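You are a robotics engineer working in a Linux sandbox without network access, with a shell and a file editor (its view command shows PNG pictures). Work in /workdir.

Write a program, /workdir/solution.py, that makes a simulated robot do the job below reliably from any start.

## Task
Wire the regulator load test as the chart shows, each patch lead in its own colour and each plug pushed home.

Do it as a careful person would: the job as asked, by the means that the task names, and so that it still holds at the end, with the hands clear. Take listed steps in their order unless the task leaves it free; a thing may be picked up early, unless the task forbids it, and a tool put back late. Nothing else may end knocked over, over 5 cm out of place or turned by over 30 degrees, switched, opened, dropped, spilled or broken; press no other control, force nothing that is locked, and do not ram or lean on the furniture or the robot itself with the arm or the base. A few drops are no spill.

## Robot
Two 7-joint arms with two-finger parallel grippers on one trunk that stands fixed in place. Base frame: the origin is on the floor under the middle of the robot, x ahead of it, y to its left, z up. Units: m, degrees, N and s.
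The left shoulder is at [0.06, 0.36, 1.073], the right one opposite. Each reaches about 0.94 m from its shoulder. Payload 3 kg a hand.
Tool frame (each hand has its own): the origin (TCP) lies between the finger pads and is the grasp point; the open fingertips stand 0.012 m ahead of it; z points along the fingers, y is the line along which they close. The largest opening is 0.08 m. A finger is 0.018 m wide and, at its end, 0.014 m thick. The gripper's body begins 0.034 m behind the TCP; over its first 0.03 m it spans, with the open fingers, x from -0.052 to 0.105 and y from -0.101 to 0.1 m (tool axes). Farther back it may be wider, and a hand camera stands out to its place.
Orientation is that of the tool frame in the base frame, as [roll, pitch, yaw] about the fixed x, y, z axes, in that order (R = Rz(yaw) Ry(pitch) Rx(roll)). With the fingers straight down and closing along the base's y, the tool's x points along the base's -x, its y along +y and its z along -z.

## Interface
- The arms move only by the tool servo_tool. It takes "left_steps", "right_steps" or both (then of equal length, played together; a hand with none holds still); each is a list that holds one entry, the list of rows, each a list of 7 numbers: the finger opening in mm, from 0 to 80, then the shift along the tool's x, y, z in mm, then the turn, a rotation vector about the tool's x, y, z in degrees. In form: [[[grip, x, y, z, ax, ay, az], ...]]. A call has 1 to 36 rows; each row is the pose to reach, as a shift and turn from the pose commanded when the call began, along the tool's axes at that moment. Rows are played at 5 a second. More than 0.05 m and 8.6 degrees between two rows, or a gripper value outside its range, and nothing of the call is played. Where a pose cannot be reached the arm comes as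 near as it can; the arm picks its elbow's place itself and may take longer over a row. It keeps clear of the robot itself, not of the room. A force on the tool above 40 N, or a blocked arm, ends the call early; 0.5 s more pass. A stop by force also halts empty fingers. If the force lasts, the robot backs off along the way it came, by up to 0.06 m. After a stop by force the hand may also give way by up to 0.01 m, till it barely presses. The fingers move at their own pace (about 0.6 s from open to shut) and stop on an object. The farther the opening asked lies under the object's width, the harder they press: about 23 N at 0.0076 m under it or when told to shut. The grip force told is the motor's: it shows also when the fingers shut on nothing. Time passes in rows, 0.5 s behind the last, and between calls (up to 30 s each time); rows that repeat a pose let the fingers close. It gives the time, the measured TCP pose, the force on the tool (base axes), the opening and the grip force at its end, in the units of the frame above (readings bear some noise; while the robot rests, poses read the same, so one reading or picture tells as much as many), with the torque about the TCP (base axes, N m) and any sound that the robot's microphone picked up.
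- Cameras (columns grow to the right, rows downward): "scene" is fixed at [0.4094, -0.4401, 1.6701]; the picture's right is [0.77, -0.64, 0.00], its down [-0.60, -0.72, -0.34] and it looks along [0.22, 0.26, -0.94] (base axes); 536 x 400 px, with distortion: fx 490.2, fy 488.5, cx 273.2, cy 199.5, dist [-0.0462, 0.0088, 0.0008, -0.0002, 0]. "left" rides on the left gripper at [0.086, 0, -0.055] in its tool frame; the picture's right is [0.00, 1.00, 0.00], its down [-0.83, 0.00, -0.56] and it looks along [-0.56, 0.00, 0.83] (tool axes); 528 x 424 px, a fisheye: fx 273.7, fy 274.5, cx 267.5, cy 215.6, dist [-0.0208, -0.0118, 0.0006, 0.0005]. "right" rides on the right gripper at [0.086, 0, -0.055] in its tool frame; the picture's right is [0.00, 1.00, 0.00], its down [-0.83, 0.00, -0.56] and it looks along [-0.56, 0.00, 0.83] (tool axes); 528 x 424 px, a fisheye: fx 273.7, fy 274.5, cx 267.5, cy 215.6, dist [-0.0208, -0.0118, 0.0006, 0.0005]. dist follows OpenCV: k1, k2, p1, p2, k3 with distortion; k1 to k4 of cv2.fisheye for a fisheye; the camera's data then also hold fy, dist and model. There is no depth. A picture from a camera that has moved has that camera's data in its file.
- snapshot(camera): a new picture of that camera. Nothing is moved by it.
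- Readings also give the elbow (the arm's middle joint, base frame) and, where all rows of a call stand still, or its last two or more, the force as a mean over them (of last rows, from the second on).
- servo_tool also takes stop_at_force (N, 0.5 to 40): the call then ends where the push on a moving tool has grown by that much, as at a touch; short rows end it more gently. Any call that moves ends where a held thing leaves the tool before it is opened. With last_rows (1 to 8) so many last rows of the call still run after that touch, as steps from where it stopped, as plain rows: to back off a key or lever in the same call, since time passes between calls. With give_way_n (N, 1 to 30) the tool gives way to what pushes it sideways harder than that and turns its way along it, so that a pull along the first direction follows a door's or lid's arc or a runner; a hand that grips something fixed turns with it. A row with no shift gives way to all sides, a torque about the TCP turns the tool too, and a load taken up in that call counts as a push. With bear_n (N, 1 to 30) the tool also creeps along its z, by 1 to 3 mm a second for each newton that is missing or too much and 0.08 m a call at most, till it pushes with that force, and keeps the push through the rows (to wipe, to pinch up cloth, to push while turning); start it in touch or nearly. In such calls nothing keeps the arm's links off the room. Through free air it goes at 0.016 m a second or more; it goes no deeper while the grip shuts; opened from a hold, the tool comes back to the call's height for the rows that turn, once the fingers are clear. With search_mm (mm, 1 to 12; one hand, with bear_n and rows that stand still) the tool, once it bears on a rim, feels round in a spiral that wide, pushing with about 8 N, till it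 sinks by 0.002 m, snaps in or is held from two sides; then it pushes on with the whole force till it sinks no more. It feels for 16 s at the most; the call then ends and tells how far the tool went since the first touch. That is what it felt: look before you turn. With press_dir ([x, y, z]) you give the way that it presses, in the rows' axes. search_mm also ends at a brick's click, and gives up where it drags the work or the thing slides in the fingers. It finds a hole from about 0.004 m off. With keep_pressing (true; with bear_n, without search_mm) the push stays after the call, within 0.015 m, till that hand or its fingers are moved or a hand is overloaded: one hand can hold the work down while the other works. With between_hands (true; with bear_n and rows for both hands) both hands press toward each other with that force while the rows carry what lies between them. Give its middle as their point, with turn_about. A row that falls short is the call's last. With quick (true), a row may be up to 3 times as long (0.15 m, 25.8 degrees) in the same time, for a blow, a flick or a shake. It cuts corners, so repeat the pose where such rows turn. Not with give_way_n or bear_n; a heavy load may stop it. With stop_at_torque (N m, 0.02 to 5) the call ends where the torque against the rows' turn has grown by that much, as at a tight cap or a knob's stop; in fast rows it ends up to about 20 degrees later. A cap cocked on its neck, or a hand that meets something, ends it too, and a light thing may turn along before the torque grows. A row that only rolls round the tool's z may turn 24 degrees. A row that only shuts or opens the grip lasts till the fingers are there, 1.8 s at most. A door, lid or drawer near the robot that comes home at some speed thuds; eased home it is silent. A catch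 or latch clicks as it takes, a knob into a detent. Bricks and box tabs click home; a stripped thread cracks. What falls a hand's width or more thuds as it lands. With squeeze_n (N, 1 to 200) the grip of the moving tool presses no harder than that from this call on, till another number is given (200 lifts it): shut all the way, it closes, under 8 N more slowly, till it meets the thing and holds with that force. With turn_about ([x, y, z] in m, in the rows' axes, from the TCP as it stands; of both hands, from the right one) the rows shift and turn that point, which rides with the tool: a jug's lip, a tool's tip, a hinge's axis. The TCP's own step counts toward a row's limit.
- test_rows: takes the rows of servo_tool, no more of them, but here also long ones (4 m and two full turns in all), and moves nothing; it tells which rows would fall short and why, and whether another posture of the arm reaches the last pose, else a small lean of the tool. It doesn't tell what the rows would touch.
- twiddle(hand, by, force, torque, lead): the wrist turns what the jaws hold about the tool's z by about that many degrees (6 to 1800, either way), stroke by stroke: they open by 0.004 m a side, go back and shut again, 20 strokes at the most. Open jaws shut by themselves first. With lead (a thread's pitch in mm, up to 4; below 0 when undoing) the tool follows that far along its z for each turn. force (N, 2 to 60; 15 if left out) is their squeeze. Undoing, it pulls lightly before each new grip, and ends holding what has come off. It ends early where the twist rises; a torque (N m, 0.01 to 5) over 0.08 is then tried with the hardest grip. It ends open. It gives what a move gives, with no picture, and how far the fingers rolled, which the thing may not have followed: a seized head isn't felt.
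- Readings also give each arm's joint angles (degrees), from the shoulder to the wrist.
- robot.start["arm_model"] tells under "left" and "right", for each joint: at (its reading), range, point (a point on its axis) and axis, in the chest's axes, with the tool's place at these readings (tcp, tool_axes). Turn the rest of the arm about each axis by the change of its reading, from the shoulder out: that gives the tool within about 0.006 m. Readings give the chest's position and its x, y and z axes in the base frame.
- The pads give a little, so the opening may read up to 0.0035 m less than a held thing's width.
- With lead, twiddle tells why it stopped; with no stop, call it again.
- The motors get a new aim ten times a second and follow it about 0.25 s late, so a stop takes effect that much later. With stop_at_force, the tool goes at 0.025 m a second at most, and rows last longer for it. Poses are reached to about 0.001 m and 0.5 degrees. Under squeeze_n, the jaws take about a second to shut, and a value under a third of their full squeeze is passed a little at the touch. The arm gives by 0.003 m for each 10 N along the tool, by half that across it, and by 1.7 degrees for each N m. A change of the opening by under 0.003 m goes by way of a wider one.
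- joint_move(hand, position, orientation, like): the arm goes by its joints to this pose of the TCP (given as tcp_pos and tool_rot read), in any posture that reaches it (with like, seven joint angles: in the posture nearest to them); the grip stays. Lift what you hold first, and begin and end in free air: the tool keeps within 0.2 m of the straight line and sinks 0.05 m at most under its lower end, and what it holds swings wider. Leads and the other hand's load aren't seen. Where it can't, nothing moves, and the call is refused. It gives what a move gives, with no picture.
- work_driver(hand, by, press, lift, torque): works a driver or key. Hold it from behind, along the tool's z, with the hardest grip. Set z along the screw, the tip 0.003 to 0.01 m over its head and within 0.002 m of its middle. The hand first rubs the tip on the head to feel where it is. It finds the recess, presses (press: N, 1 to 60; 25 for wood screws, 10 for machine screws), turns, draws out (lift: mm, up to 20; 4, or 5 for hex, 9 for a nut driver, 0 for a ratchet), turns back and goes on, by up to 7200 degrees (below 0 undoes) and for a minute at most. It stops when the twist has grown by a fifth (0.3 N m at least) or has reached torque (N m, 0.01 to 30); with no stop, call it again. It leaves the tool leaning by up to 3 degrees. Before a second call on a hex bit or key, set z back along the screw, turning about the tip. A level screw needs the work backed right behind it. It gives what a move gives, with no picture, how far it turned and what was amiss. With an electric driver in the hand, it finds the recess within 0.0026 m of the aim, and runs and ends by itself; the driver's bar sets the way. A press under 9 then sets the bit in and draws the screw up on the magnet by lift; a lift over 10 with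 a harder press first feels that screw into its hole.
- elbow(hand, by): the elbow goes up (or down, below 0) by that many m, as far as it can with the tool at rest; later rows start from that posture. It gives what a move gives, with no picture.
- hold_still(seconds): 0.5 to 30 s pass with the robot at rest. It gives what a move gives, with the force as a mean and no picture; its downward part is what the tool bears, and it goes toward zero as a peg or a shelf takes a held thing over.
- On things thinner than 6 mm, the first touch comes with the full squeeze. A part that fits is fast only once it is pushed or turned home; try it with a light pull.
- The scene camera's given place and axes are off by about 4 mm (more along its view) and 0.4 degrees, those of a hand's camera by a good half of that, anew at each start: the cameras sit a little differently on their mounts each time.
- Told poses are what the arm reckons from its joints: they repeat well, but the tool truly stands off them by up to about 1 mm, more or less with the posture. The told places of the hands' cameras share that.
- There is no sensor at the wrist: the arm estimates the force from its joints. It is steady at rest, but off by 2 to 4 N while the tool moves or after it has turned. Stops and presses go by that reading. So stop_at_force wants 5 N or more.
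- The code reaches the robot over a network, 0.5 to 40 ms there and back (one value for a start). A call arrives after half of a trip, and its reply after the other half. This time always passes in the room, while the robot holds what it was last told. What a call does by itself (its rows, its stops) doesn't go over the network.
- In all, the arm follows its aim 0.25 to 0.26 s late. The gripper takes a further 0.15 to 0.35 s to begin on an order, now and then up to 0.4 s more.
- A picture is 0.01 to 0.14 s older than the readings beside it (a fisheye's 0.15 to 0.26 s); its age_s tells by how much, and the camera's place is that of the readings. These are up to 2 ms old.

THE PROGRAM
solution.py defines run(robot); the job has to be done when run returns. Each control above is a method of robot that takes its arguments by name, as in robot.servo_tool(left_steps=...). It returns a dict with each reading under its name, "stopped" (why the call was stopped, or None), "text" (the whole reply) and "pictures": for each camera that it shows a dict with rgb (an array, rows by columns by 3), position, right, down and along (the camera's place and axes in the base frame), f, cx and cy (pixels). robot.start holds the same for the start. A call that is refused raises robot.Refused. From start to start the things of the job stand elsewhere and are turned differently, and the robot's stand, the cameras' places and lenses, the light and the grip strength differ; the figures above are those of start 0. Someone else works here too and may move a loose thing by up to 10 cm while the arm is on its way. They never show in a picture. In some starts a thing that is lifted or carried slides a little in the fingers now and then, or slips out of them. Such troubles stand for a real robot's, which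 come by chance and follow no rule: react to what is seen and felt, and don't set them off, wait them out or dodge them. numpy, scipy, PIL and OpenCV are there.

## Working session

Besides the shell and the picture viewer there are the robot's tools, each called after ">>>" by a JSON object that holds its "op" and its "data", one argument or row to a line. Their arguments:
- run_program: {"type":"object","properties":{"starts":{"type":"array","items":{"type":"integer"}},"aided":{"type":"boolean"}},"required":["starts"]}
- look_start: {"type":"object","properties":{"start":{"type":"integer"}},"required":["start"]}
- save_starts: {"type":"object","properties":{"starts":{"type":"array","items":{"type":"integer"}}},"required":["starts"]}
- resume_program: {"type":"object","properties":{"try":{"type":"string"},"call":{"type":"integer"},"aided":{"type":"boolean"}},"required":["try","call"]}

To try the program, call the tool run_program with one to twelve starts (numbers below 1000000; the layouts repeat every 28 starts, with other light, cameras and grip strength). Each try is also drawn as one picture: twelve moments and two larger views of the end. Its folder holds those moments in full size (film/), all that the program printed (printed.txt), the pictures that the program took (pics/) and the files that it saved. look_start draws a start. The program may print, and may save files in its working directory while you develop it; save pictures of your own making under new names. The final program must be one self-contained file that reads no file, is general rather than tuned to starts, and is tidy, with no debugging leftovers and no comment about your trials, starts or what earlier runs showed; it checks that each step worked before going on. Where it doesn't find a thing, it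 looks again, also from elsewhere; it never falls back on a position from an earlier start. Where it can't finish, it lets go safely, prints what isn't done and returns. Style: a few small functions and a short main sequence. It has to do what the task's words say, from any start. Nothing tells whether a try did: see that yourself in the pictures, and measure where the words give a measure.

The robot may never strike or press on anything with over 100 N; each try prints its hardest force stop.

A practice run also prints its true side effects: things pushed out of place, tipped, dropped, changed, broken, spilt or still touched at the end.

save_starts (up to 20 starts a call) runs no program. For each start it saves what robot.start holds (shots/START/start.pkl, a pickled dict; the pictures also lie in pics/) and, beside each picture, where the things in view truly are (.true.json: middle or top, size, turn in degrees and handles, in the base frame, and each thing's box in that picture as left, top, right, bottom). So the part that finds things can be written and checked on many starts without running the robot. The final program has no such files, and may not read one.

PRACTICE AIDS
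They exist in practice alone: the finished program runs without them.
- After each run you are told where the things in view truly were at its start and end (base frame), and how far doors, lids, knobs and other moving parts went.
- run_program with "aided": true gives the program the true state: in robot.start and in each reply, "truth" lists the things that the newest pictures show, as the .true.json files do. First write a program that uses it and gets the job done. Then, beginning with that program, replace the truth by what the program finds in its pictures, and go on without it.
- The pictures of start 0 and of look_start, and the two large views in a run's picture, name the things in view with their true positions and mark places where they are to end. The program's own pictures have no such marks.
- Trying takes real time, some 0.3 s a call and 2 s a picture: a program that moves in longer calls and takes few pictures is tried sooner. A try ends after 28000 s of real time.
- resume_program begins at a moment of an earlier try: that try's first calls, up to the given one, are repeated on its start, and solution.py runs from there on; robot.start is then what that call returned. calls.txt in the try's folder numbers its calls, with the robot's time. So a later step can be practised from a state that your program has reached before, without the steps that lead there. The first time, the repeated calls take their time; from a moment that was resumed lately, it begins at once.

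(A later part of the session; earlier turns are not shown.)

```bash
cd /workdir && wc -l main.py && sed -n 1,420p main.py
```

```text
1331 main.py
"""Wires the regulator load test with the right hand and its camera.

Each plug is found in two pictures and taken with the hand leaning over its lead, so that a quarter
turn stands it upright over its socket. A plug that can't be taken so is first laid where it can.
"""
from collections import Counter, namedtuple
from contextlib import suppress
from functools import cache, partial
from itertools import product

import cv2
import numpy as np
from scipy.optimize import least_squares
from scipy.spatial.transform import Rotation

# The chart: each lead's left and right socket, in the order of wiring.
CHART = {"black": ("SUPPLY -", "IN -"), "red": ("METER A", "SUPPLY +"), "yellow": ("METER COM", "IN +"),
         "green": ("OUT +", "LOAD +"), "blue": ("OUT -", "LOAD -")}
# Each socket's place to the left of the row's middle.
SOCKETS = {"METER A": 0.21, "METER COM": 0.17, "SUPPLY +": 0.108, "SUPPLY -": 0.068, "IN +": 0.009,
           "IN -": -0.031, "OUT -": -0.071, "OUT +": -0.111, "LOAD +": -0.17, "LOAD -": -0.21}
RED_SOCKETS = ("METER A", "SUPPLY +", "IN +", "OUT +", "LOAD +")
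TABLE, PANEL = 0.75, 0.788                           # heights of the table and of the sockets
FRONT_EDGE, RIGHT_EDGE, WALL = -0.29, -0.35, -0.37   # from the row's middle
PIN, MIDDLE, LENGTH = 0.016, 0.029, 0.054            # along a plug, from its tip
RADIUS, LEAD = 0.006, 0.28                           # a plug's radius, a lead's length
SNUG, PROUD = 0.0007, 0.0011                         # standing out more, a plug is pushed again, or isn't home
LEAN = 40                                            # between fingers and pin, for plugging in
PINCH = np.array([-0.004, 0, 0.008])                 # where the fingertips hold a plug, in the tool frame
SHOULDER = np.array([0.06, -0.36, 1.073])
UP = np.array([0.0, 0.0, 1.0])
CELL = 0.002                                         # of the maps of the bench
# The pin's ways (mm back and left) for clearing a socket: from its middle, from the front, from behind.
STROKES = ([(0, 0), (0, 9), (0, -9), (0, 0), (16, 0), (-25, 0)], [(-28, 0), (18, 0)], [(18, 0), (-25, 0)])

Plug = namedtuple("Plug", "tip axis")                # the axis points from the lead to the pin's tip
Grasp = namedtuple("Grasp", "cost pos rot gap via")  # via: where the fingers come down, over the plug or its lead
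rng = np.random.default_rng(0)


# ---------------------------------------------------------------- geometry

def unit(v):
    return v / np.maximum(np.linalg.norm(v, axis=-1, keepdims=True), 1e-9)


def turn(axes, degrees):
    return Rotation.from_euler(axes, degrees, degrees=True).as_matrix()


def attitude(yaw, tilt):
    """Tool axes; with no yaw, a tilt above zero points the fingers back toward the robot."""
    return turn("yz", [180 + tilt, yaw])


def direction(yaw, pitch):
    """A plug's axis; with no yaw, the pin points toward the robot, and down by the pitch."""
    yaw, pitch = np.broadcast_arrays(np.radians(yaw), np.radians(pitch))
    return -np.stack([np.cos(yaw) * np.cos(pitch), np.sin(yaw) * np.cos(pitch), np.sin(pitch)], -1)


def yaw_pitch(axis):
    return np.degrees([np.arctan2(-axis[1], -axis[0]), np.arctan2(-axis[2], np.hypot(*axis[:2]))])


def wrap(degrees):
    return (degrees + 180) % 360 - 180


def middle(plug):
    return plug.tip - MIDDLE * plug.axis


def lean(held):
    """The angle from the fingers to the pin of a plug that is given in the tool frame."""
    return np.degrees(np.arctan2(held.axis[..., 0], held.axis[..., 2]))


def lattice(xs, ys, zs):
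    return np.stack(np.meshgrid(xs, ys, zs, indexing="ij"), -1)


def finger_drop(rot):
    """How far the fingertips' lowest edge is under the TCP."""
    return 0.009 * abs(rot[2, 0]) - 0.012 * rot[2, 2]


@cache
def hand_points(gap):
    """Points on the fingers, palm, wrist, camera and rear box, in the tool frame."""
    across = np.arange(-102, 103, 12)
    parts = [lattice([-20, 0, 20], across, -36), lattice([-26, 26], across, [-52, -68]),
             lattice([-33, 33], across, [-84, -100]),
             lattice([-46, 46], [-30, -10, 10, 30], [-102, -118, -134]),
             lattice([-50, 0, 50], [-50, 0, 50], [-160, -210, -270]),
             lattice([-50, -39, -28], [-14, -7, 0, 7, 14], [-46, -52, -60, -74, -88]),
             lattice([80, 97], [-13, 0, 13], -48), lattice(112, [-13, 0, 13], -68)]
    for side in (-1, 1):
        parts.append(lattice(np.linspace(-9, 9, 7), side * (gap / 2 + np.linspace(0, 14, 6)), [12, 8, 3]))
        parts.append(lattice([-10, 10], side * (gap / 2 + 26), -22))
    return np.concatenate([part.reshape(-1, 3) for part in parts]) / 1000


def parts_in_view(gap):
    """The corners of convex pieces of the palm and fingers, in the tool frame."""
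    parts = [lattice([-40, 19], [y, y + 10], [-36, -60]) for y in range(-100, 100, 10)]
    for side in (-1, 1):
        for corners in ([(0, 10), (12, 10), (0, -9), (14, -9)], [(4, -9), (14, -9), (8, -36), (27, -36), (27, -26)]):
            parts.append(np.array([(x, side * (gap / 2 + y), z) for x in (-9, 9) for y, z in corners]))
    return [part / 1000 for part in parts]


def in_reach(pos, rot):
    """Whether the wrist of these poses is within the arm's length of the shoulder."""
    shoulder = (SHOULDER - pos) @ rot + [0, 0, 0.207]
    return np.hypot(np.hypot(shoulder[..., 0], shoulder[..., 1]) - 0.088, shoulder[..., 2]) < 0.70


# ---------------------------------------------------------------- pictures

class View:
    """A picture with its camera, the latter corrected by the shift and turn in `mount`."""

    def __init__(self, picture, mount=np.zeros(6)):
        self.picture = picture
        self.remount(mount)
        rows, cols = np.indices(picture["rgb"].shape[:2])
        self.hidden = np.uint8(np.hypot(cols - picture["cx"], rows - picture["cy"]) > 0.99 * picture["f"])
        self.light = np.log(cv2.GaussianBlur(picture["rgb"].astype(np.float32), (0, 0), 0.6) + 8)
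        value = self.light.max(2)
        tint = (value - self.light.min(2)) + (value < np.median(value))
        grey = np.median(self.light[tint <= max(0.25, np.percentile(tint, 5))], 0)
        r, g, b = cv2.split(self.light - grey)
        hues = {"red": (r - np.maximum(g, b) - 0.15) / 0.55, "yellow": (np.minimum(r, g) - b - 0.13) / 0.35,
                "green": (g - np.maximum(r, b) - 0.05) / 0.28, "blue": (b - np.maximum(r, g) - 0.18) / 0.32}
        self.colour = {name: np.clip(hue, 0, 1.3) for name, hue in hues.items()}
        hueless = np.clip(2.2 - 2 * sum(self.colour.values()), 0, 1)
        self.colour["black"] = np.maximum(grey.max() - value, 0) / 0.55 * hueless

    def remount(self, mount):
        axes = np.column_stack([self.picture[name] for name in ("right", "down", "along")])
        self.pos = self.picture["position"] + axes @ mount[:3]
        self.rot = axes @ Rotation.from_rotvec(mount[3:]).as_matrix()

    def project(self, points):
        """Columns and rows of points of the base frame."""
        lens, k = self.picture, [float(c) for c in self.picture["dist"]]
        x, y, z = np.moveaxis(((points - self.pos) @ self.rot).astype(np.float32), -1, 0)
        off = np.hypot(x, y) + 1e-9
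        r = np.arctan2(off, z)
        if lens["model"] != "fisheye":
            r = np.tan(np.minimum(r, 1.0))
        scale = r * (1 + r * r * (k[0] + r * r * k[1])) / off
        if lens["model"] == "fisheye":
            scale += (r * r * r) ** 2 * r * (k[2] + r * r * k[3]) / off
        return lens["cx"] + lens["f"] * scale * x, lens["cy"] + lens["fy"] * scale * y

    def sample(self, layer, points):
        """A layer's values at a 2-D array of points; NaN where they are unseen."""
        u, v = np.float32(self.project(points))
        values = cv2.remap(layer, u, v, cv2.INTER_LINEAR, borderMode=cv2.BORDER_REPLICATE)
        values[cv2.remap(self.hidden, u, v, cv2.INTER_NEAREST, borderValue=1) > 0] = np.nan
        return values

    def hide(self, corners):
        """Marks what lies behind a convex part of the hand as unseen."""
        pixels = np.column_stack(self.project(corners.reshape(-1, 3))).astype(np.int32)
        cv2.fillConvexPoly(self.hidden, cv2.convexHull(pixels), 1)


def disc(metres):
    size = int(metres / CELL) | 1
    return cv2.getStructuringElement(cv2.MORPH_ELLIPSE, (size, size))


def patches(view, colour, plane):
    """How much things narrower than 3 cm stand out in this colour on a plane; NaN where unseen."""
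    flat = view.sample(view.colour[colour], plane)
    ground = cv2.morphologyEx(np.nan_to_num(flat, nan=9), cv2.MORPH_CLOSE, disc(0.008))
    flat -= cv2.morphologyEx(ground, cv2.MORPH_OPEN, disc(0.03))
    return flat / np.clip(cv2.dilate(np.nan_to_num(flat), disc(0.008)), 0.8, 1.5)


# Half a plug's outline, in mm: back from the tip, sideways, toward its rim, and the outward normal
# (sideways, forward).
BODY = np.array([[s, 6.2, 0, 1, 0] for s in (18, 21, 25, 30, 35, 40)]
                + [[16, 3.2, 4.5, 0, 1], [16, 4.4, 3.4, 0, 1], [44, 4.7, 0, 0.8, -0.6],
                   [48, 2.9, 0, 1, 0], [52, 2.5, 0, 1, 0], [57, 1.9, 0, 1, 0]])
WHOLE = np.vstack([BODY, [[s, 2, 0, 1, 0] for s in (2, 5, 8, 11)], [0, 0.6, 1, 0, 1]])
SEATED = np.array([[s, side, 0, 1, 0] for s, side in ((30, 5.85), (36, 5.85), (40, 5.85), (47.2, 3), (48.5, 2.85))]
                  + [[42 + k, 5.85 - 0.47 * k, 0, 0.9, -0.43] for k in (0.7, 1.5, 2.3, 3.1, 3.7)]
                  + [[46, 3.7, 0, 0.5, -0.87], [53, 2.35, 0, 1, 0], [55.2, 1.7, 0, 1, 0]])
CONE = np.array([[42, side, np.sqrt(5.8 ** 2 - side ** 2), 0, 1] for side in (0.7, 2.1, 3.5)]
                + [[46, side, 2, 0, -1] for side in (0.5, 1.5)])


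def outline(view, plugs, shape):
    """Points of the outlines that the plugs have in a view, and their normals."""
    back, side, rim, out, ahead = np.vstack([shape, shape * [1, -1, 1, -1, 1]]).T[..., None]
    tip, axis = plugs.tip[:, None], plugs.axis[:, None]
    sight = unit(tip - PIN * axis - view.pos)
    across = unit(np.cross(axis, sight))
    depth = np.cross(across, axis) * -np.sign(np.sum(axis * sight, -1, keepdims=True))
    return (tip + (side * across + rim * depth - back * axis) / 1000,
            out * across + ahead * np.cross(sight, across))


def likeness(view, colour, plugs):
    """From 0 to 1: how well the plugs fill a patch of their colour that ends at a bare pin."""
    points, normals = outline(view, plugs, BODY)
    spine = plugs.tip[:, None] - np.array([[3], [8], [23], [29], [35], [41]]) / 1000 * plugs.axis[:, None]
    inner, outer, spine = (view.sample(view.colour[colour], p)
                           for p in (points - 0.002 * normals, points + 0.0025 * normals, spine))
    bare = spine[:, 2:].min(1) - spine[:, :2].mean(1)
    full = np.clip(spine[:, 2:].max(1) - np.fmin.reduce(outer, 1), 0.8, None)[:, None] * 0.8
    edges = np.clip(np.nan_to_num((inner - outer) / full, nan=0.5), -0.3, 1).reshape(-1, 2, len(BODY))
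    return 0.5 * edges.mean((1, 2)) + 0.25 * edges.min(1).mean(1) + 0.25 * np.clip(bare / full[:, 0], 0, 1)


def contrast(view, layers, plugs, shape):
    """The layers' values just inside the plugs' outlines, less those just outside."""
    pixel = np.linalg.norm(plugs.tip[0] - view.pos) / view.picture["f"]
    points, normals = outline(view, plugs, shape)
    return view.sample(layers, points - pixel * normals) - view.sample(layers, points + pixel * normals)


def sheen(view, plugs):
    """How much the cones of upright plugs, which catch the light from above, outshine their bodies."""
    step = contrast(view, view.light.mean(2), plugs, CONE)
    return np.nan_to_num(step / (np.abs(step) + 0.15)).mean(1)


def sharpness(view, colour, plugs, shape=WHOLE):
    """How closely the plugs' outlines follow edges of the picture."""
    step = contrast(view, np.dstack([view.light, view.colour[colour]]), plugs, shape)
    edge = np.linalg.norm(step[..., :3], axis=-1)
    coloured = np.tile(shape[:, 0] >= 1000 * PIN, 2)
    edge = np.where(coloured, 0.5 * edge + np.maximum(step[..., 3], 0), edge)
    return np.nan_to_num(edge / (edge + 0.6), nan=0.45).mean(1)


def match(view, colour, plugs):
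    return (likeness(view, colour, plugs) + sharpness(view, colour, plugs)) / 2


def over_views(measure, views, colour, plugs):
    """The mean of a measure over the views that show each plug."""
    values = np.array([measure(view, colour, plugs) for view in views])
    return np.nansum(values, 0) / (np.isfinite(values).sum(0) + 0.05)


def climb(score, best, spread, rounds=9, count=300):
    """The parameters that score best, by a narrowing random search."""
    centre, cov = best, np.diag(np.square(spread))
    for _ in range(rounds):
        trials = np.vstack([best, rng.multivariate_normal(centre, cov, count, method="cholesky")])
        elite = trials[np.argsort(-score(trials))[:count // 10]]
        best, centre, cov = elite[0], elite.mean(0), 0.15 * cov + np.cov(elite.T)
    return best


def lying(params):
    """Plugs from rows of the body's middle, yaw and pitch."""
    axis = direction(params[..., 3], params[..., 4])
    return Plug(params[..., :3] + MIDDLE * axis, axis)


def lowest(plugs):
    """The heights of the plugs' lowest points."""
    back, radius = np.array([[0, 0.017, 0.042, LENGTH], [0.002, RADIUS, RADIUS, 0.0025]])
    rise = plugs.axis[..., 2:]
    return (plugs.tip[..., 2:] - back * rise - radius * np.sqrt(1 - np.minimum(rise ** 2, 1))).min(-1)


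def plausible(views, colour, params):
    """The likeness of plugs, a little less for those that don't rest on the table."""
    plugs = lying(params)
    height = lowest(plugs) - TABLE
    return (over_views(likeness, views, colour, plugs) - 40 * np.maximum(-height - 0.001, 0)
            - 0.05 * np.tanh(np.abs(height) / 0.01) - 0.0005 * np.abs(params[:, 4]))


def fit_plug(views, colour, guess):
    """The best fit to the views near a guess: its score (0 unless two views show it) and the plug."""
    def exact(params):
        return over_views(sharpness, views, colour, lying(params)) + 0.5 * plausible(views, colour, params)

    best = np.r_[middle(guess), yaw_pitch(guess.axis)]
    best = climb(lambda params: plausible(views, colour, params), best, [0.003] * 3 + [10, 8], 5)
    best = climb(exact, best, [0.001] * 3 + [3, 5])
    scores = np.ravel([match(view, colour, lying(best[None])) for view in views])
    return np.nanmean(scores) if np.isfinite(scores).sum() > 1 else 0, lying(best)


def blobs(view, colour, plane):
    """Points of a plane behind which the view shows something of a plug's colour and width."""
    bulk = cv2.GaussianBlur(np.clip(np.nan_to_num(patches(view, colour, plane)) * 2 - 0.4, 0, 1), (0, 0), 2)
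    while bulk.max() > 0.52:
        row, col = np.unravel_index(bulk.argmax(), bulk.shape)
        cv2.circle(bulk, (int(col), int(row)), 6, 0, -1)
        yield plane[row, col]


def find_plugs(views, colour, bench, anywhere=False):
    """The loose plugs of a colour, likeliest first; on the rig only if `anywhere`."""
    ways = np.array(list(product(range(0, 360, 15), (0, 20, 45, 70))))
    guesses = []
    for view in views:
        for spot in blobs(view, colour, bench.plane):
            ray = (view.pos - spot) / (view.pos - spot)[2]
            places = spot + np.arange(0.002, 0.1 if anywhere else 0.025, 0.005)[:, None] * ray
            places = places[(places[:, 2] > bench.lookup(bench.solid, places)) & bench.within(places, anywhere)]
            if len(places):
                params = np.array([np.r_[place, 0, 0] for place in places])[:, None] + np.pad(ways, [(0, 0), (3, 0)])
                params = params.reshape(-1, 5)
                scores = plausible(views, colour, params)
                guesses.append((scores.max(), lying(params[scores.argmax()])))
    found = []
    for score, guess in sorted(guesses, key=lambda item: -item[0])[:16]:
        new = all(np.linalg.norm(middle(guess) - middle(p)) > 0.008 or guess.axis @ p.axis < 0.8 for _, p in found)
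        if score > 0.25 and new:
            score, plug = fit_plug(views, colour, guess)
            found.append((score + bench.credit(colour, middle(plug)), plug))
    plugs = []
    for score, plug in sorted(found, key=lambda item: -item[0]):
        print("  cand", colour, round(score, 2), middle(plug).round(4), yaw_pitch(plug.axis).round(1))  # DEV
        known = plugs + bench.seated() + bench.passed_over[colour]
        if score > 0.56 and all(np.linalg.norm(middle(plug) - middle(p)) > 0.0105 for p in known):
            plugs.append(plug)
    return plugs[:len(bench.vacant(colour))]


def fit_held(view, colour, hand):
    """The score and place of the plug in the fingers: slid along its axis, or clearly turned."""
    held = hand.held

    def shifted(params):
        angle = np.radians(lean(held) + params[..., 2])
        axis = np.stack([np.sin(angle), 0 * angle, np.cos(angle)], -1)
        shift = params[..., :1] * held.axis + params[..., 1:2] * np.cross(held.axis, [0, 1, 0])
        return Plug(held.tip + 0.032 * (axis - held.axis) + shift + params[..., 3:] * [0, 1, 0], axis)

    def score(params, scale):
        tip, axis = shifted(params)
        return (over_views(sharpness, [view], colour, Plug(hand.pos + tip @ hand.rot.T, axis @ hand.rot.T))
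                - 0.004 * np.sum((params / scale) ** 2, 1))

    fits = []
    doubt = 0.07 if abs(lean(held) - LEAN) < 6 else 0.01
    for scale, handicap in (([0.004, 0.0001, 0.2, 0.0015], 0), ([0.004, 0.0015, 25, 0.0015], doubt)):
        best = climb(partial(score, scale=scale), np.zeros(4), scale, 10, 1000)
        fits.append((score(best[None], scale)[0] - handicap, best))
    print("  held fit", [(round(float(f[0]), 3), (f[1] * [1000, 1000, 1, 1000]).round(1).tolist()) for f in fits])  # DEV
    quality, best = max(fits, key=lambda fit: fit[0])
    return quality, shifted(best)


def seating(views, colour, socket, clarity=0.48):
    """How far a plug of that colour stands out of the socket; NaN if the views show none that clearly."""
    out = np.arange(-0.002, 0.012, 0.0001)
    tips = socket + lattice(0.0, np.arange(-8, 9) * 0.0003, out - PIN).reshape(-1, 3)
    plugs = Plug(tips, np.tile(-UP, (len(tips), 1)))
    scores = [sharpness(view, colour, plugs, SEATED) + 0.3 * sheen(view, plugs)
              for view in sorted(views, key=lambda view: np.linalg.norm(view.pos - socket))[:2]]
    scores = np.reshape(scores, (len(scores), -1, len(out))).max(1).mean(0)
    print("  seating", colour, round(scores.max(), 2), "-", round(out[scores.argmax()] * 1000, 1))  # DEV
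    return out[scores.argmax()] if scores.max() > clarity else np.nan


# ---------------------------------------------------------------- the bench

class Bench:
    """The rig's place, what is plugged in, and maps of heights round it (x back, y left)."""

    CORNER = np.array([-0.40, -0.52])

    def __init__(self, x, y, yaw):
        self.origin, self.yaw, self.rot = np.array([x, y, 0.0]), yaw, turn("z", yaw)
        self.plugged, self.tried, self.passed_over = set(), [], {colour: [] for colour in CHART}
        self.last_seen, self.proud = dict.fromkeys(CHART, self.origin), dict.fromkeys(SOCKETS, False)
        cells = lattice(np.arange(self.CORNER[0], 0.3, CELL), np.arange(self.CORNER[1], 0.6, CELL), TABLE + 0.004)
        self.plane = self.world(cells[:, :, 0])
        self.x, self.y = cells[:, :, 0, 0], cells[:, :, 0, 1]
        self.solid = np.full(self.x.shape, TABLE)
        for front, back, half, top in ((-0.033, 0.083, 0.25, TABLE + 0.008), (-0.02, 0.07, 0.236, PANEL)):
            self.solid[(self.x > front) & (self.x < back) & (np.abs(self.y) < half)] = top
        self.clutter = {colour: np.zeros(self.x.shape) for colour in CHART}

    def world(self, points):
        return np.asarray(points) @ self.rot.T + self.origin

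    def local(self, points):
        return (points - self.origin) @ self.rot

    def socket(self, name):
        return self.world([0, SOCKETS[name], PANEL])

    def vacant(self, colour):
        return [name for name in CHART[colour] if name not in self.plugged]

    def filled(self, colour):
        return [name for name in CHART[colour] if name in self.plugged]

    def undone(self):
        return [(colour, name) for colour in CHART for name in CHART[colour]
                if name not in self.plugged or self.proud[name]]

    def seated(self):
        return [Plug(self.socket(name) - PIN * UP, -UP) for name in self.plugged]

    def within(self, points, rig):
        """Whether points are over the part of the table where plugs can be, with or without the rig."""
        x, y, _ = self.local(points).T
        back = 0.085 if rig else np.where(np.abs(y) > 0.28, 0.05, -0.025)
        return (FRONT_EDGE - 0.01 < x) & (x < back) & (RIGHT_EDGE - 0.01 < y) & (y < 0.36)

    def at_foot(self, place):
        """Whether a place is close before the rig, where the fingers have little room."""
        x, y, z = self.local(place)
        return -0.06 < x < -0.025 and abs(y) < 0.25 and z < TABLE + 0.025
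```

```bash
cd /workdir && sed -n 420,900p main.py
```

```text
        return -0.06 < x < -0.025 and abs(y) < 0.25 and z < TABLE + 0.025

    def credit(self, colour, place):
        """What a sighting gains in the rig's shade, where a coiled lead's end hangs, or loses inside the rig."""
        near = any(np.linalg.norm(place - self.socket(name)) < 0.08 for name in self.filled(colour))
        return 0.07 * (near and self.local(place)[0] < -0.03) - (place[2] < self.lookup(self.solid, place) + 0.003)

    def lookup(self, heights, points):
        cell = np.rint((self.local(points)[..., :2] - self.CORNER) / CELL).astype(int)
        cell = np.clip(cell, 0, np.array(heights.shape) - 1)
        return heights[cell[..., 0], cell[..., 1]]

    def obstacles(self):
        """Heights that the hand has to stay over: rig, seated plugs, chart and wall, with margins."""
        heights = self.solid + np.where(self.solid > TABLE, 0.003, -0.001)
        heights[(np.abs(self.x - 0.042) < 0.015) & (np.abs(self.y + 0.05) < 0.047)] = PANEL + 0.02
        for name in self.plugged:
            heights[np.hypot(self.x, self.y - SOCKETS[name]) < 0.007] = PANEL + 0.044
        heights = np.where(self.x > 0.08, PANEL + 2 * (self.x - 0.08), heights)
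        heights[self.y < WALL + 0.004] = 2
        return cv2.dilate(heights, disc(0.008))

    def may_catch(self, sweep):
        """Whether a hand on this way could hook a lead that is plugged in at both ends and draw it taut."""
        spans = [sum(np.linalg.norm(sweep - self.socket(name) - 0.04 * UP, axis=-1) for name in ends)
                 for ends in CHART.values() if self.plugged.issuperset(ends)]
        return any(np.any((least < LEAD) & (span > np.maximum(least + 0.015, 0.18)))
                   for span, least in zip(spans, map(np.minimum.accumulate, spans)))

    def headroom(self, pos, height):
        """That height for the hand, or over the rig one that clears the seated plugs."""
        return 0.88 if self.local(pos)[0] > -0.015 else height

    def near_wall(self, sweep):
        """By how much the hand is too near the wall for a quick move, at each stage of its way."""
        return np.maximum(WALL + 0.025 - self.local(sweep)[..., 1].min(-1), 0)

    def note_clutter(self, views):
        """Maps the plugs and leads on the table, as far as the views show it."""
        for colour, heights in self.clutter.items():
            least = np.fmin.reduce([patches(view, colour, self.plane) for view in views])
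            mask = ((least > 0.5) & (self.solid == TABLE)).astype(np.uint8)
            thick = cv2.morphologyEx(mask, cv2.MORPH_OPEN, disc(0.009))
            seen = np.isfinite(least)
            heights[seen] = (mask * (TABLE + 0.004) + thick * 0.008)[seen]

    def clear_strip(self, colour, name):
        """The y beside that socket, if possible toward the lead's other one, where the fewest other leads lie."""
        others = sum(heights > 0 for lead, heights in self.clutter.items() if lead != colour)
        lying_at = self.y[(others > 0) & (np.abs(self.x + 0.13) < 0.08)]
        between = np.mean([SOCKETS[end] for end in CHART[colour]])
        strips = SOCKETS[name] + np.outer([-1, 1], np.arange(0.05, 0.11, 0.01)).ravel()
        return min(strips[np.abs(strips) < 0.21],
                   key=lambda y: np.exp(-((lying_at - y) / 0.03) ** 2).sum() + 500 * abs(y - between))

    def clutter_round(self, colour, plug):
        """The clutter without that plug and the start of its lead."""
        offset = (self.plane - plug.tip)[..., :2]
        back = np.clip(-offset @ unit(plug.axis[:2]), 0, LENGTH)[..., None]
        away = np.linalg.norm(offset + back * unit(plug.axis[:2]), axis=-1)
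        return np.max([heights * (away > (0.011 if name in (colour, "black") else 0))
                       for name, heights in self.clutter.items()], 0)


def rig_pattern(yaw, cell):
    """The red, yellow, green and blue of the rig's top and front, seen from above."""
    points = lattice(np.arange(-34, 35) * cell, np.arange(-85, 86) * cell, 0.0)[:, :, 0] @ turn("z", yaw)
    x, y = points[..., 0], points[..., 1]
    rings = sum(np.hypot(x, y - SOCKETS[name]) < 0.008 for name in RED_SOCKETS)
    boxes = [(np.abs(x - 0.014) < 0.056) & (np.abs(y - mid) < half)
             for mid, half in ((0.19, 0.045), (-0.05, 0.08), (0.09, 0.045))]
    pattern = np.dstack([20 * rings] + boxes).astype(np.float32)
    return pattern - pattern.mean((0, 1))


def spot_rig(views, cell=0.003):
    """The bench, to a few mm, from the colours of the instruments."""
    plane = lattice(np.arange(0.4, 1.05, cell), np.arange(-0.8, 0.4, cell), PANEL)[:, :, 0]
    hues = "red", "yellow", "green", "blue"
    seen = sum(np.nan_to_num(view.sample(np.dstack([view.colour[hue] for hue in hues]), plane)) for view in views)
    matches = {yaw: cv2.matchTemplate(seen, rig_pattern(yaw, cell), cv2.TM_CCORR) for yaw in range(-12, 13)}
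    yaw = max(matches, key=lambda key: matches[key].max())
    row, col = np.unravel_index(matches[yaw].argmax(), matches[yaw].shape)
    return Bench(*plane[row + 34, col + 85, :2], yaw)


def spot_ring(view, near):
    """The pixel at the middle of the red socket near that point, or None."""
    steps = np.arange(-100, 101) * 0.00025
    plane = lattice(steps, steps, 0.0)[:, :, 0]
    radius = np.linalg.norm(plane[56:-56, 56:-56], axis=-1)
    ring = cv2.GaussianBlur(((radius > 0.0033) & (radius < 0.0082)).astype(np.float32), (0, 0), 2)
    red = view.sample(view.colour["red"], near + plane)
    if np.isnan(red).any() or red.max() < 0.3:
        return None
    fits = cv2.matchTemplate(red, ring - ring.mean(), cv2.TM_CCORR)
    row, col = np.unravel_index(fits.argmax(), fits.shape)
    if fits.max() > 1 and np.corrcoef(red[row:row + 89, col:col + 89].ravel(), ring.ravel())[0, 1] > 0.85:
        return np.array(view.project(near + plane[row + 44, col + 44]))
    return None


def calibrate(views, rough):
    """The bench and the camera's mount that fit the red sockets in all views, or None."""
    marks = [(view, name, spot_ring(view, rough.socket(name))) for view in views for name in RED_SOCKETS]
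    marks = [mark for mark in marks if mark[2] is not None]
    if len(marks) < 10:
        return None

    def misfit(p):
        for view in views:
            view.remount(p[4:] / 1000)
        origin, rot = rough.origin + p[:3] / 1000, turn("z", rough.yaw + p[3] / 5)
        errors = [view.project(origin + rot @ [0, SOCKETS[name], PANEL]) - pixel for view, name, pixel in marks]
        return np.r_[np.ravel(errors) / 0.6, p[2] / 0.4, p[4:7] / 1.5, p[7:] / 4]

    fit = least_squares(lambda p: misfit(p - 100), np.full(10, 100.0), loss="soft_l1", diff_step=1e-3)
    p = fit.x - 100
    print("calib", len(marks), p.round(1).tolist(), np.sqrt(np.mean(fit.fun ** 2)).round(2), rough.origin[:2] + p[:2] / 1000)  # DEV
    x, y = rough.origin[:2] + p[:2] / 1000
    return Bench(x, y, rough.yaw + p[3] / 5), p[4:] / 1000


# ---------------------------------------------------------------- the hand

class Blocked(Exception):
    """The hand didn't get to where it was sent."""


class Arm:
    """The arm's kinematics, for choosing postures that keep it off the wall on its right."""

    REST = np.array([20, 30, 0, 120, -8, 30, 0])
    PULL = np.array([0, 0, 0.01, 0, 0.015, 0, 0.001])

    def __init__(self, model, chest):
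        self.at, self.range, self.axes = (np.array(model[name]) for name in ("at", "range", "axis"))
        self.points, self.tcp = np.add(model["point"], chest), np.add(model["tcp"], chest)
        self.tool, self.wall = np.transpose(model["tool_axes"]), -np.inf

    def chain(self, angles):
        """The tool's pose and the joints' places."""
        rot, shift, joints = np.eye(3), np.zeros(3), []
        turns = Rotation.from_rotvec(unit(self.axes) * (angles - self.at)[:, None], degrees=True)
        for point, step in zip(self.points, turns.as_matrix()):
            joints.append(shift + rot @ point)
            rot = rot @ step
            shift = joints[-1] - rot @ point
        return shift + rot @ self.tcp, rot @ self.tool, np.array(joints)

    def posture(self, pos, rot):
        """The joint angles for a pose, with the elbow up and the wrist unflipped, or None."""
        def misfit(angles):
            tcp, axes, joints = self.chain(angles)
            near_wall = np.maximum(self.wall + np.array([0.17, 0.125]) - joints[[3, 5], 1], 0)
            return np.r_[1000 * (tcp - pos), 200 * (axes - rot).ravel(), 30 * near_wall,
                         self.PULL * (angles - self.REST)]

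        fit = least_squares(misfit, self.REST, bounds=(self.range + [1, -1]).T, max_nfev=40)
        return fit.x if np.abs(fit.fun).max() < 1 else None


class Hand:
    """One arm: its latest readings, straight moves and its camera."""

    def __init__(self, robot, side):
        self.robot, self.side, self.grip, self.mount, self.heard = robot, side, 80, np.zeros(6), ""
        self.arm = Arm(robot.start["arm_model"][side], robot.start["chest position"])
        self.shortfall, self.tare, self.held = np.zeros(3), np.zeros(3), None
        self.read(robot.start)

    def read(self, reply):
        self.pos = np.array(reply[self.side + "_tcp_pos"])
        self.rot = turn("xyz", reply[self.side + "_tool_rot"])
        self.gap, self.angles = reply[self.side + "_finger_gap"], np.array(reply[self.side + "_joint angles"])
        self.force = np.array(reply[self.side + "_contact_force"])
        self.heard += " " + str(reply.get("heard", ""))
        return reply["stopped"]

    def row(self, pos, rot):
        """The shift (mm) and turn (degrees) from here to a pose."""
        return np.r_[(pos - self.pos) @ self.rot * 1000, Rotation.from_matrix(self.rot.T @ rot).as_rotvec(degrees=True)]

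    def steps(self, rows):
        return {self.side + "_steps": [[[float(self.grip), *map(float, row)] for row in rows]]}

    def play(self, rows, **options):
        return self.read(self.robot.servo_tool(**self.steps(rows), **options))

    def move(self, pos, rot=None, grip=None, step=40, **options):
        """Goes straight to a pose by `step` mm a row; tells why it stopped early, if it did."""
        self.grip = self.grip if grip is None else grip
        rot = self.rot if rot is None else rot
        rows = self.row(self.pos - self.shortfall, self.rot), self.row(pos - self.shortfall, rot)
        span = rows[1] - rows[0]
        count = min(int(max(np.linalg.norm(span[:3]) / step, np.linalg.norm(span[3:]) / np.clip(step, 4, 8))) + 1, 36)
        stopped = self.play(np.linspace(*rows, count + 1)[1:], **options)
        held_back = not stopped and 0.002 < np.linalg.norm(pos - self.pos) < 0.012
        self.shortfall = (pos - self.pos) * held_back    # the next rows count from the aim, not from the tool
        return stopped

    def nudge(self, shift):
        """Shifts the arm's aim by some mm, keeping the push that it has built up."""
        goal = self.pos + self.shortfall + shift / 1000
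        stopped = self.play([np.r_[shift @ self.rot, 0, 0, 0]])
        self.shortfall = (goal - self.pos) * (not stopped)

    def feel(self, pos, rot=None):
        """Goes slowly to a pose and stops at a light push or pull; tells whether it got there."""
        return not self.move(pos, rot, step=4.5, stop_at_force=10)

    def travel(self, pos, rot):
        """Goes to a pose by the joints, in legs short enough to keep near the straight line."""
        goal = self.arm.posture(pos, rot)
        if goal is None:
            raise Blocked
        bulge = np.linalg.norm(self.arm.chain((self.angles + goal) / 2)[0] - (self.pos + pos) / 2)
        legs = np.linspace(np.r_[self.pos, self.angles], np.r_[pos, goal], int(np.sqrt(bulge / 0.01)) + 2)
        for leg, axes in [(leg, self.arm.chain(leg[3:])[1]) for leg in legs[1:-1]] + [(legs[-1], rot)]:
            angles = Rotation.from_matrix(axes).as_euler("xyz", degrees=True)
            try:
                stopped = self.read(self.robot.joint_move(hand=self.side, position=leg[:3].tolist(),
                                                          orientation=angles.tolist(), like=leg[3:].tolist()))
                self.shortfall = np.zeros(3)
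            except self.robot.Refused:
                stopped = not self.feel(leg[:3], axes)
            if stopped:
                raise Blocked

    def mend_posture(self):
        """Brings the elbow and wrist back if they have swung aside, lest the arm go on to the wall."""
        goal = self.arm.posture(self.pos, self.rot)
        if goal is not None and np.abs(self.arm.chain(goal)[2] - self.arm.chain(self.angles)[2]).max() > 0.025:
            self.travel(self.pos, self.rot)

    def stages(self, pos, rot, count):
        """So many poses on the straight way from here to a pose."""
        rows = np.linspace(0, self.row(pos, rot), count)
        return list(zip(self.pos + rows[:, :3] @ self.rot.T / 1000,
                        self.rot @ Rotation.from_rotvec(rows[:, 3:], degrees=True).as_matrix()))

    def sweep(self, pos, rot):
        """Points that the hand passes on its way to a pose."""
        return np.array([at + hand_points(40) @ axes.T for at, axes in self.stages(pos, rot, 9)])

    def set_grip(self, grip):
        if grip != self.grip:
            self.grip = grip
            self.play(np.zeros((2, 6)))

    def let_go(self):
        self.held = None
        self.set_grip(20)

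    def squeeze(self, force):
        self.play(np.zeros((3, 6)), squeeze_n=force)

    def press(self, force, search):
        """Bears down, feeling round for a hole."""
        self.play(np.zeros((2, 6)), bear_n=force, search_mm=search, press_dir=(-UP @ self.rot).tolist())

    def reaches(self, pos, rot):
        return self.arm.posture(pos, rot) is not None

    def rise(self, height):
        if self.pos[2] < height - 0.005:
            self.feel(np.r_[self.pos[:2], height])

    def holds(self):
        return 0.009 < self.gap < 0.0135

    def depth(self):
        """How far the held plug's tip is under the sockets' rims."""
        return PANEL - (self.pos + self.rot @ self.held.tip)[2]

    def look(self, masked=True):
        """A view, once the arm has come to rest."""
        self.read(self.robot.hold_still(seconds=0.6))
        view = View(self.robot.snapshot(camera=self.side)["pictures"][self.side], self.mount)
        for part in parts_in_view(self.gap * 1000) if masked else []:
            view.hide(self.pos + part @ self.rot.T)
        return view


def go_straight(hand, bench, pos, rot):
    """Goes to a pose by the joints in free air, by feel near the wall and where a lead may catch."""
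    for goal in (pos, np.r_[pos[:2], max(pos[2], hand.pos[2])]):
        sweep = hand.sweep(goal, rot)
        if not (bench.may_catch(sweep) or bench.near_wall(sweep).max() > 0.005) and hand.reaches(goal, rot):
            hand.travel(goal, rot)
            if goal is pos:
                return
    if not hand.reaches(pos, rot):
        raise Blocked
    for stage in hand.stages(pos, rot, int(np.linalg.norm(hand.row(pos, rot)[3:]) / 17) + 2)[1:]:
        if not hand.feel(*stage):
            raise Blocked
        hand.mend_posture()


def go(hand, bench, pos, rot):
    """Goes to a pose, stepping away from the wall for a turn that would swing the hand into it."""
    lack, left = bench.near_wall(hand.sweep(pos, rot)), bench.rot[:, 1]
    if lack.max() > max(lack[0], lack[-1]) + 0.002:
        go_straight(hand, bench, hand.pos + lack[:6].max() * left, hand.rot)
        go_straight(hand, bench, pos + lack[3:].max() * left, rot)
    go_straight(hand, bench, pos, rot)


def station(hand, bench, x, y, z, tilt, yaw=0):
    """This pose of the bench's frame, or the nearest toward the middle that the arm reaches."""
    pos, rot = bench.world([x, max(y, WALL + 0.135), z]), attitude(bench.yaw + yaw, tilt)
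    nearer = np.linspace(pos, [0.5, bench.origin[1], z], 25)
    return next((p for p in nearer if in_reach(p, rot) and hand.reaches(p, rot)), pos), rot


def get_clear(hand, bench):
    """Draws the hand out from among the leads; one that catches is tipped off on another way out."""
    hand.rise(bench.headroom(hand.pos, 0.84))
    y = bench.local(hand.pos)[1]
    if not bench.may_catch(hand.sweep(*station(hand, bench, -0.14, y, 0.92, -10))):
        return
    low, high = [(-0.08, y, 0.83, 10), (-0.16, y, 0.83, 30)], [(-0.04, y, 0.86, -30), (-0.04, y, 0.93, -30)]
    for way in ([], low, high, [(-0.06, y + 0.05, 0.85, 0, 40)], [(-0.06, y - 0.05, 0.85, 0, -40)]):
        try:
            for pose in way + [(-0.14, y, 0.92, -10)]:
                start = hand.pos
                go(hand, bench, *station(hand, bench, *pose))
            return
        except Blocked:
            print("  CAUGHT", np.round(pose, 2).tolist())  # DEV
            hand.look()  # DEV
            hand.move(hand.pos + np.clip(start - hand.pos, -0.01, 0.01), step=4)
    hand.let_go()
    if hand.move(*station(hand, bench, -0.14, y, 0.95, 0), step=4, stop_at_force=25):
        raise Blocked


def look_from(hand, bench, x, y, z, tilt=5, yaw=0):
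    """A view with the open hand at this pose of the bench's frame."""
    go(hand, bench, *station(hand, bench, x, y, z, tilt, yaw))
    hand.set_grip(80)
    return hand.look()


def survey(robot, hand):
    """Finds the rig and calibrates the hand's camera on it; gives the bench, or None."""
    views = [View(picture) for picture in robot.start["pictures"].values()]
    for y in (-0.2, -0.4, 0.0):
        rough = spot_rig(views)
        hand.arm.wall = rough.origin[1] + WALL
        views = [look_from(hand, rough, -0.15, side, 0.95) for side in (-0.2, 0, 0.2)]
        rough = spot_rig(views)
        views += [look_from(hand, rough, x, side, 0.89, tilt, yaw) for x, side, tilt, yaw in (
            (-0.05, 0.13, -35, 0), (-0.06, 0.06, 0, -35), (-0.06, -0.1, 0, 35), (-0.05, -0.1, -35, 0))]
        fit = calibrate(views, rough)
        if fit:
            bench, hand.mount = fit
            hand.arm.wall = bench.origin[1] + WALL
            bench.note_clutter(views[:3])
            for colour in CHART:
                for plug in find_plugs(views[:3], colour, bench)[:1]:
                    bench.last_seen[colour] = middle(plug)
            return bench
        hand.travel(np.array([0.55, y, 1.08]), attitude(0, 0))
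        views = [hand.look(), View(robot.snapshot(camera="scene")["pictures"]["scene"])]
    return None


def seek(hand, bench, colour):
    """Yields sightings of a lead's loose plugs: near its last place first, then all over the bench."""
    first = np.clip(bench.local(bench.last_seen[colour])[1], -0.18, 0.25)
    for x, y, z in ((-0.13, first, 0.94), (-0.15, -0.17, 0.97), (-0.15, 0.2, 0.97), (-0.2, 0, 0.97)):
        sides = sorted((y - 0.06, y + 0.06), key=lambda side: abs(side - bench.local(hand.pos)[1]))
        views = [look_from(hand, bench, x, side, z) for side in sides]
        bench.note_clutter(views)
        yield find_plugs(views, colour, bench)
        above = [look_from(hand, bench, back, y + side, 0.96, 15, 90) for back, side in ((0.03, 0.13), (0, 0.06))]
        yield find_plugs(above, colour, bench)
        yield find_plugs(views + above, colour, bench, anywhere=True)
    bench.passed_over[colour].clear()


# ---------------------------------------------------------------- taking a plug

def in_tool(plug, pos, rot):
    """A plug in the tool frame, once the fingers have shut on it at this pose."""
    axis = unit(plug.axis @ rot * [1, 0, 1])
    return Plug((middle(plug) - pos) @ rot * [1, 0, 1] + MIDDLE * axis, axis)


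def hold(angle, ahead, out):
    """A plug in the tool frame at this lean, its middle ahead of the TCP and out toward the fingertips."""
    axis = turn("y", angle)[:, 2]
    return Plug((MIDDLE + ahead) * axis + out * np.sign(angle) * np.cross(axis, [0, 1, 0]), axis)


def grasp_place(plug, rot, ahead=0.0, deeper=0.0):
    """The TCP's place for taking a plug with the very fingertips, so that the hand can lean over it."""
    angle = lean(Plug(None, plug.axis @ rot))
    held = hold(angle, ahead + np.interp(abs(angle), (LEAN, 140), (0.005, -0.007)),
                np.interp(abs(angle), (LEAN, 70, 90, 110), (0.0086, 0.0115, 0.0105, 0.0115)) - deeper)
    pos = middle(plug) - rot @ middle(held)
    pos[..., 2] = np.maximum(pos[..., 2], TABLE + finger_drop(rot))
    return pos


def crowding(bench, clutter, points):
    """How deep, in mm summed over the points, the hand reaches into plugs and leads."""
    return 1000 * np.maximum(bench.lookup(clutter, points) - points[..., 2], 0).sum(-1)


def grasps(bench, colour, plug):
    """The ways to take a plug that keep the hand off the rig, best first; a crowded one is reached along its lead."""
    obstacles, clutter, free = bench.obstacles(), bench.clutter_round(colour, plug), []
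    for yaw, tilt in product(wrap(yaw_pitch(plug.axis)[0] + np.arange(0, 360, 15)), range(-40, 91 - LEAN, 10)):
        rot = attitude(yaw, tilt)
        angle, skew = lean(Plug(None, plug.axis @ rot)), np.arcsin(min(abs(plug.axis @ rot[:, 1]), 1))
        if not (-110 < yaw < 170 and LEAN - 8 < abs(angle) < 125 and skew < 1.06):
            continue
        cost = 3 * skew + abs(abs(angle) - LEAN) / 50 + 3 * (angle < 0) + skew * abs(abs(angle) - 90) / 15
        for ahead, play in product((0, -0.005, 0.005), (10, 6)):
            pos = grasp_place(plug, rot, ahead, 0.005 * min(skew, 0.5))
            gap = 12 / np.cos(skew) + 18 * np.tan(skew) + play
            for run_up in (0, 0.02, 0.035, 0.05) if skew < 0.2 and abs(plug.axis[2]) < 0.3 else (0,):
                via = pos - run_up * unit(plug.axis * [1, 1, 0])
                points = via + np.vstack([hand_points(round(gap)), hand_points(14)]) @ rot.T
                if not in_reach(via, rot) or np.any(points[:, 2] <= bench.lookup(obstacles, points)):
                    break
                crowded = 3.5 * np.tanh(crowding(bench, clutter, points) / 50) + 5 * np.sqrt(run_up)
                free.append(Grasp(cost + 150 * abs(ahead) + (10 - play) / 20 + crowded, pos, rot, gap, via))
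                if crowded < 1.2:
                    break
    return sorted(free, key=lambda grasp: grasp.cost)


def alike(grasp, other):
    return np.linalg.norm(grasp.pos - other.pos) < 0.015 and np.trace(grasp.rot.T @ other.rot) > 2.85


def best_grasp(hand, bench, colour, plug, planned=None):
    """The best grasp in reach, favouring the planned one and shunning those that were tried in vain."""
    def cost(grasp):
        return grasp.cost + sum((-0.7 if other is planned else 1) * alike(grasp, other) for other in bench.tried)

    options = sorted(grasps(bench, colour, plug), key=cost)
    return next((grasp._replace(cost=cost(grasp)) for grasp in options[:4] + options[4::3]
                 if all(hand.reaches(grasp.pos + height * UP, grasp.rot) for height in (-0.005, 0.085))), None)


def look_closely(hand, bench, colour, plug, grasp):
    """Measures a plug from beside and from over its grasp; None if it is no longer there."""
    aside = grasp.rot[:, 1] * np.sign(grasp.rot[:, 1] @ (bench.world([-0.3, -0.1, TABLE]) - grasp.pos))
    over = grasp.pos + 0.085 * UP
    beside = [over + shift * way for way in (aside, bench.rot[:, 1]) for shift in (0.1, 0.07, 0.04)]
    beside = [pos for pos in beside if not bench.near_wall(pos + hand_points(4) @ grasp.rot.T)]
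    beside = next((pos for pos in beside if hand.reaches(pos, grasp.rot)), over)
    hand.set_grip(4 if abs((beside - over) @ aside) > 0.055 else 80)    # to see past the fingers or between them
    go(hand, bench, beside, grasp.rot)
    views = [hand.look()]
    go(hand, bench, grasp.pos + 0.07 * UP, grasp.rot)
    if hand.move(grasp.pos + 0.025 * UP, grasp.rot, grip=45, step=5, stop_at_force=10):
        raise Blocked
    views.append(hand.look())
    guess, (score, plug) = plug, fit_plug(views, colour, plug)
    print("  close", colour, round(score, 2), middle(plug).round(4), yaw_pitch(plug.axis).round(1))  # DEV
    if score + bench.credit(colour, middle(plug)) < 0.44:
        bench.passed_over[colour].append(guess)
        return None
    yaw, pitch = yaw_pitch(plug.axis)
    if abs(pitch) < 4 and middle(plug)[2] < TABLE + RADIUS + 0.0015:
        sight = middle(plug) - views[1].pos
        plug = lying(np.r_[views[1].pos + sight * (TABLE + RADIUS - views[1].pos[2]) / sight[2], yaw, 0])
    return plug


def slide_in(hand, grasp):
    """Brings the fingers down round a lead and along it to its plug, which wedges aside what lies next to it."""
    hand.move(grasp.via, grasp.rot, step=3, stop_at_force=8)
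    height = min(hand.pos[2] + 0.001, grasp.pos[2] + 0.006)
    hand.feel(np.r_[(grasp.pos + 0.008 * unit(grasp.pos - grasp.via))[:2], height], grasp.rot)
```

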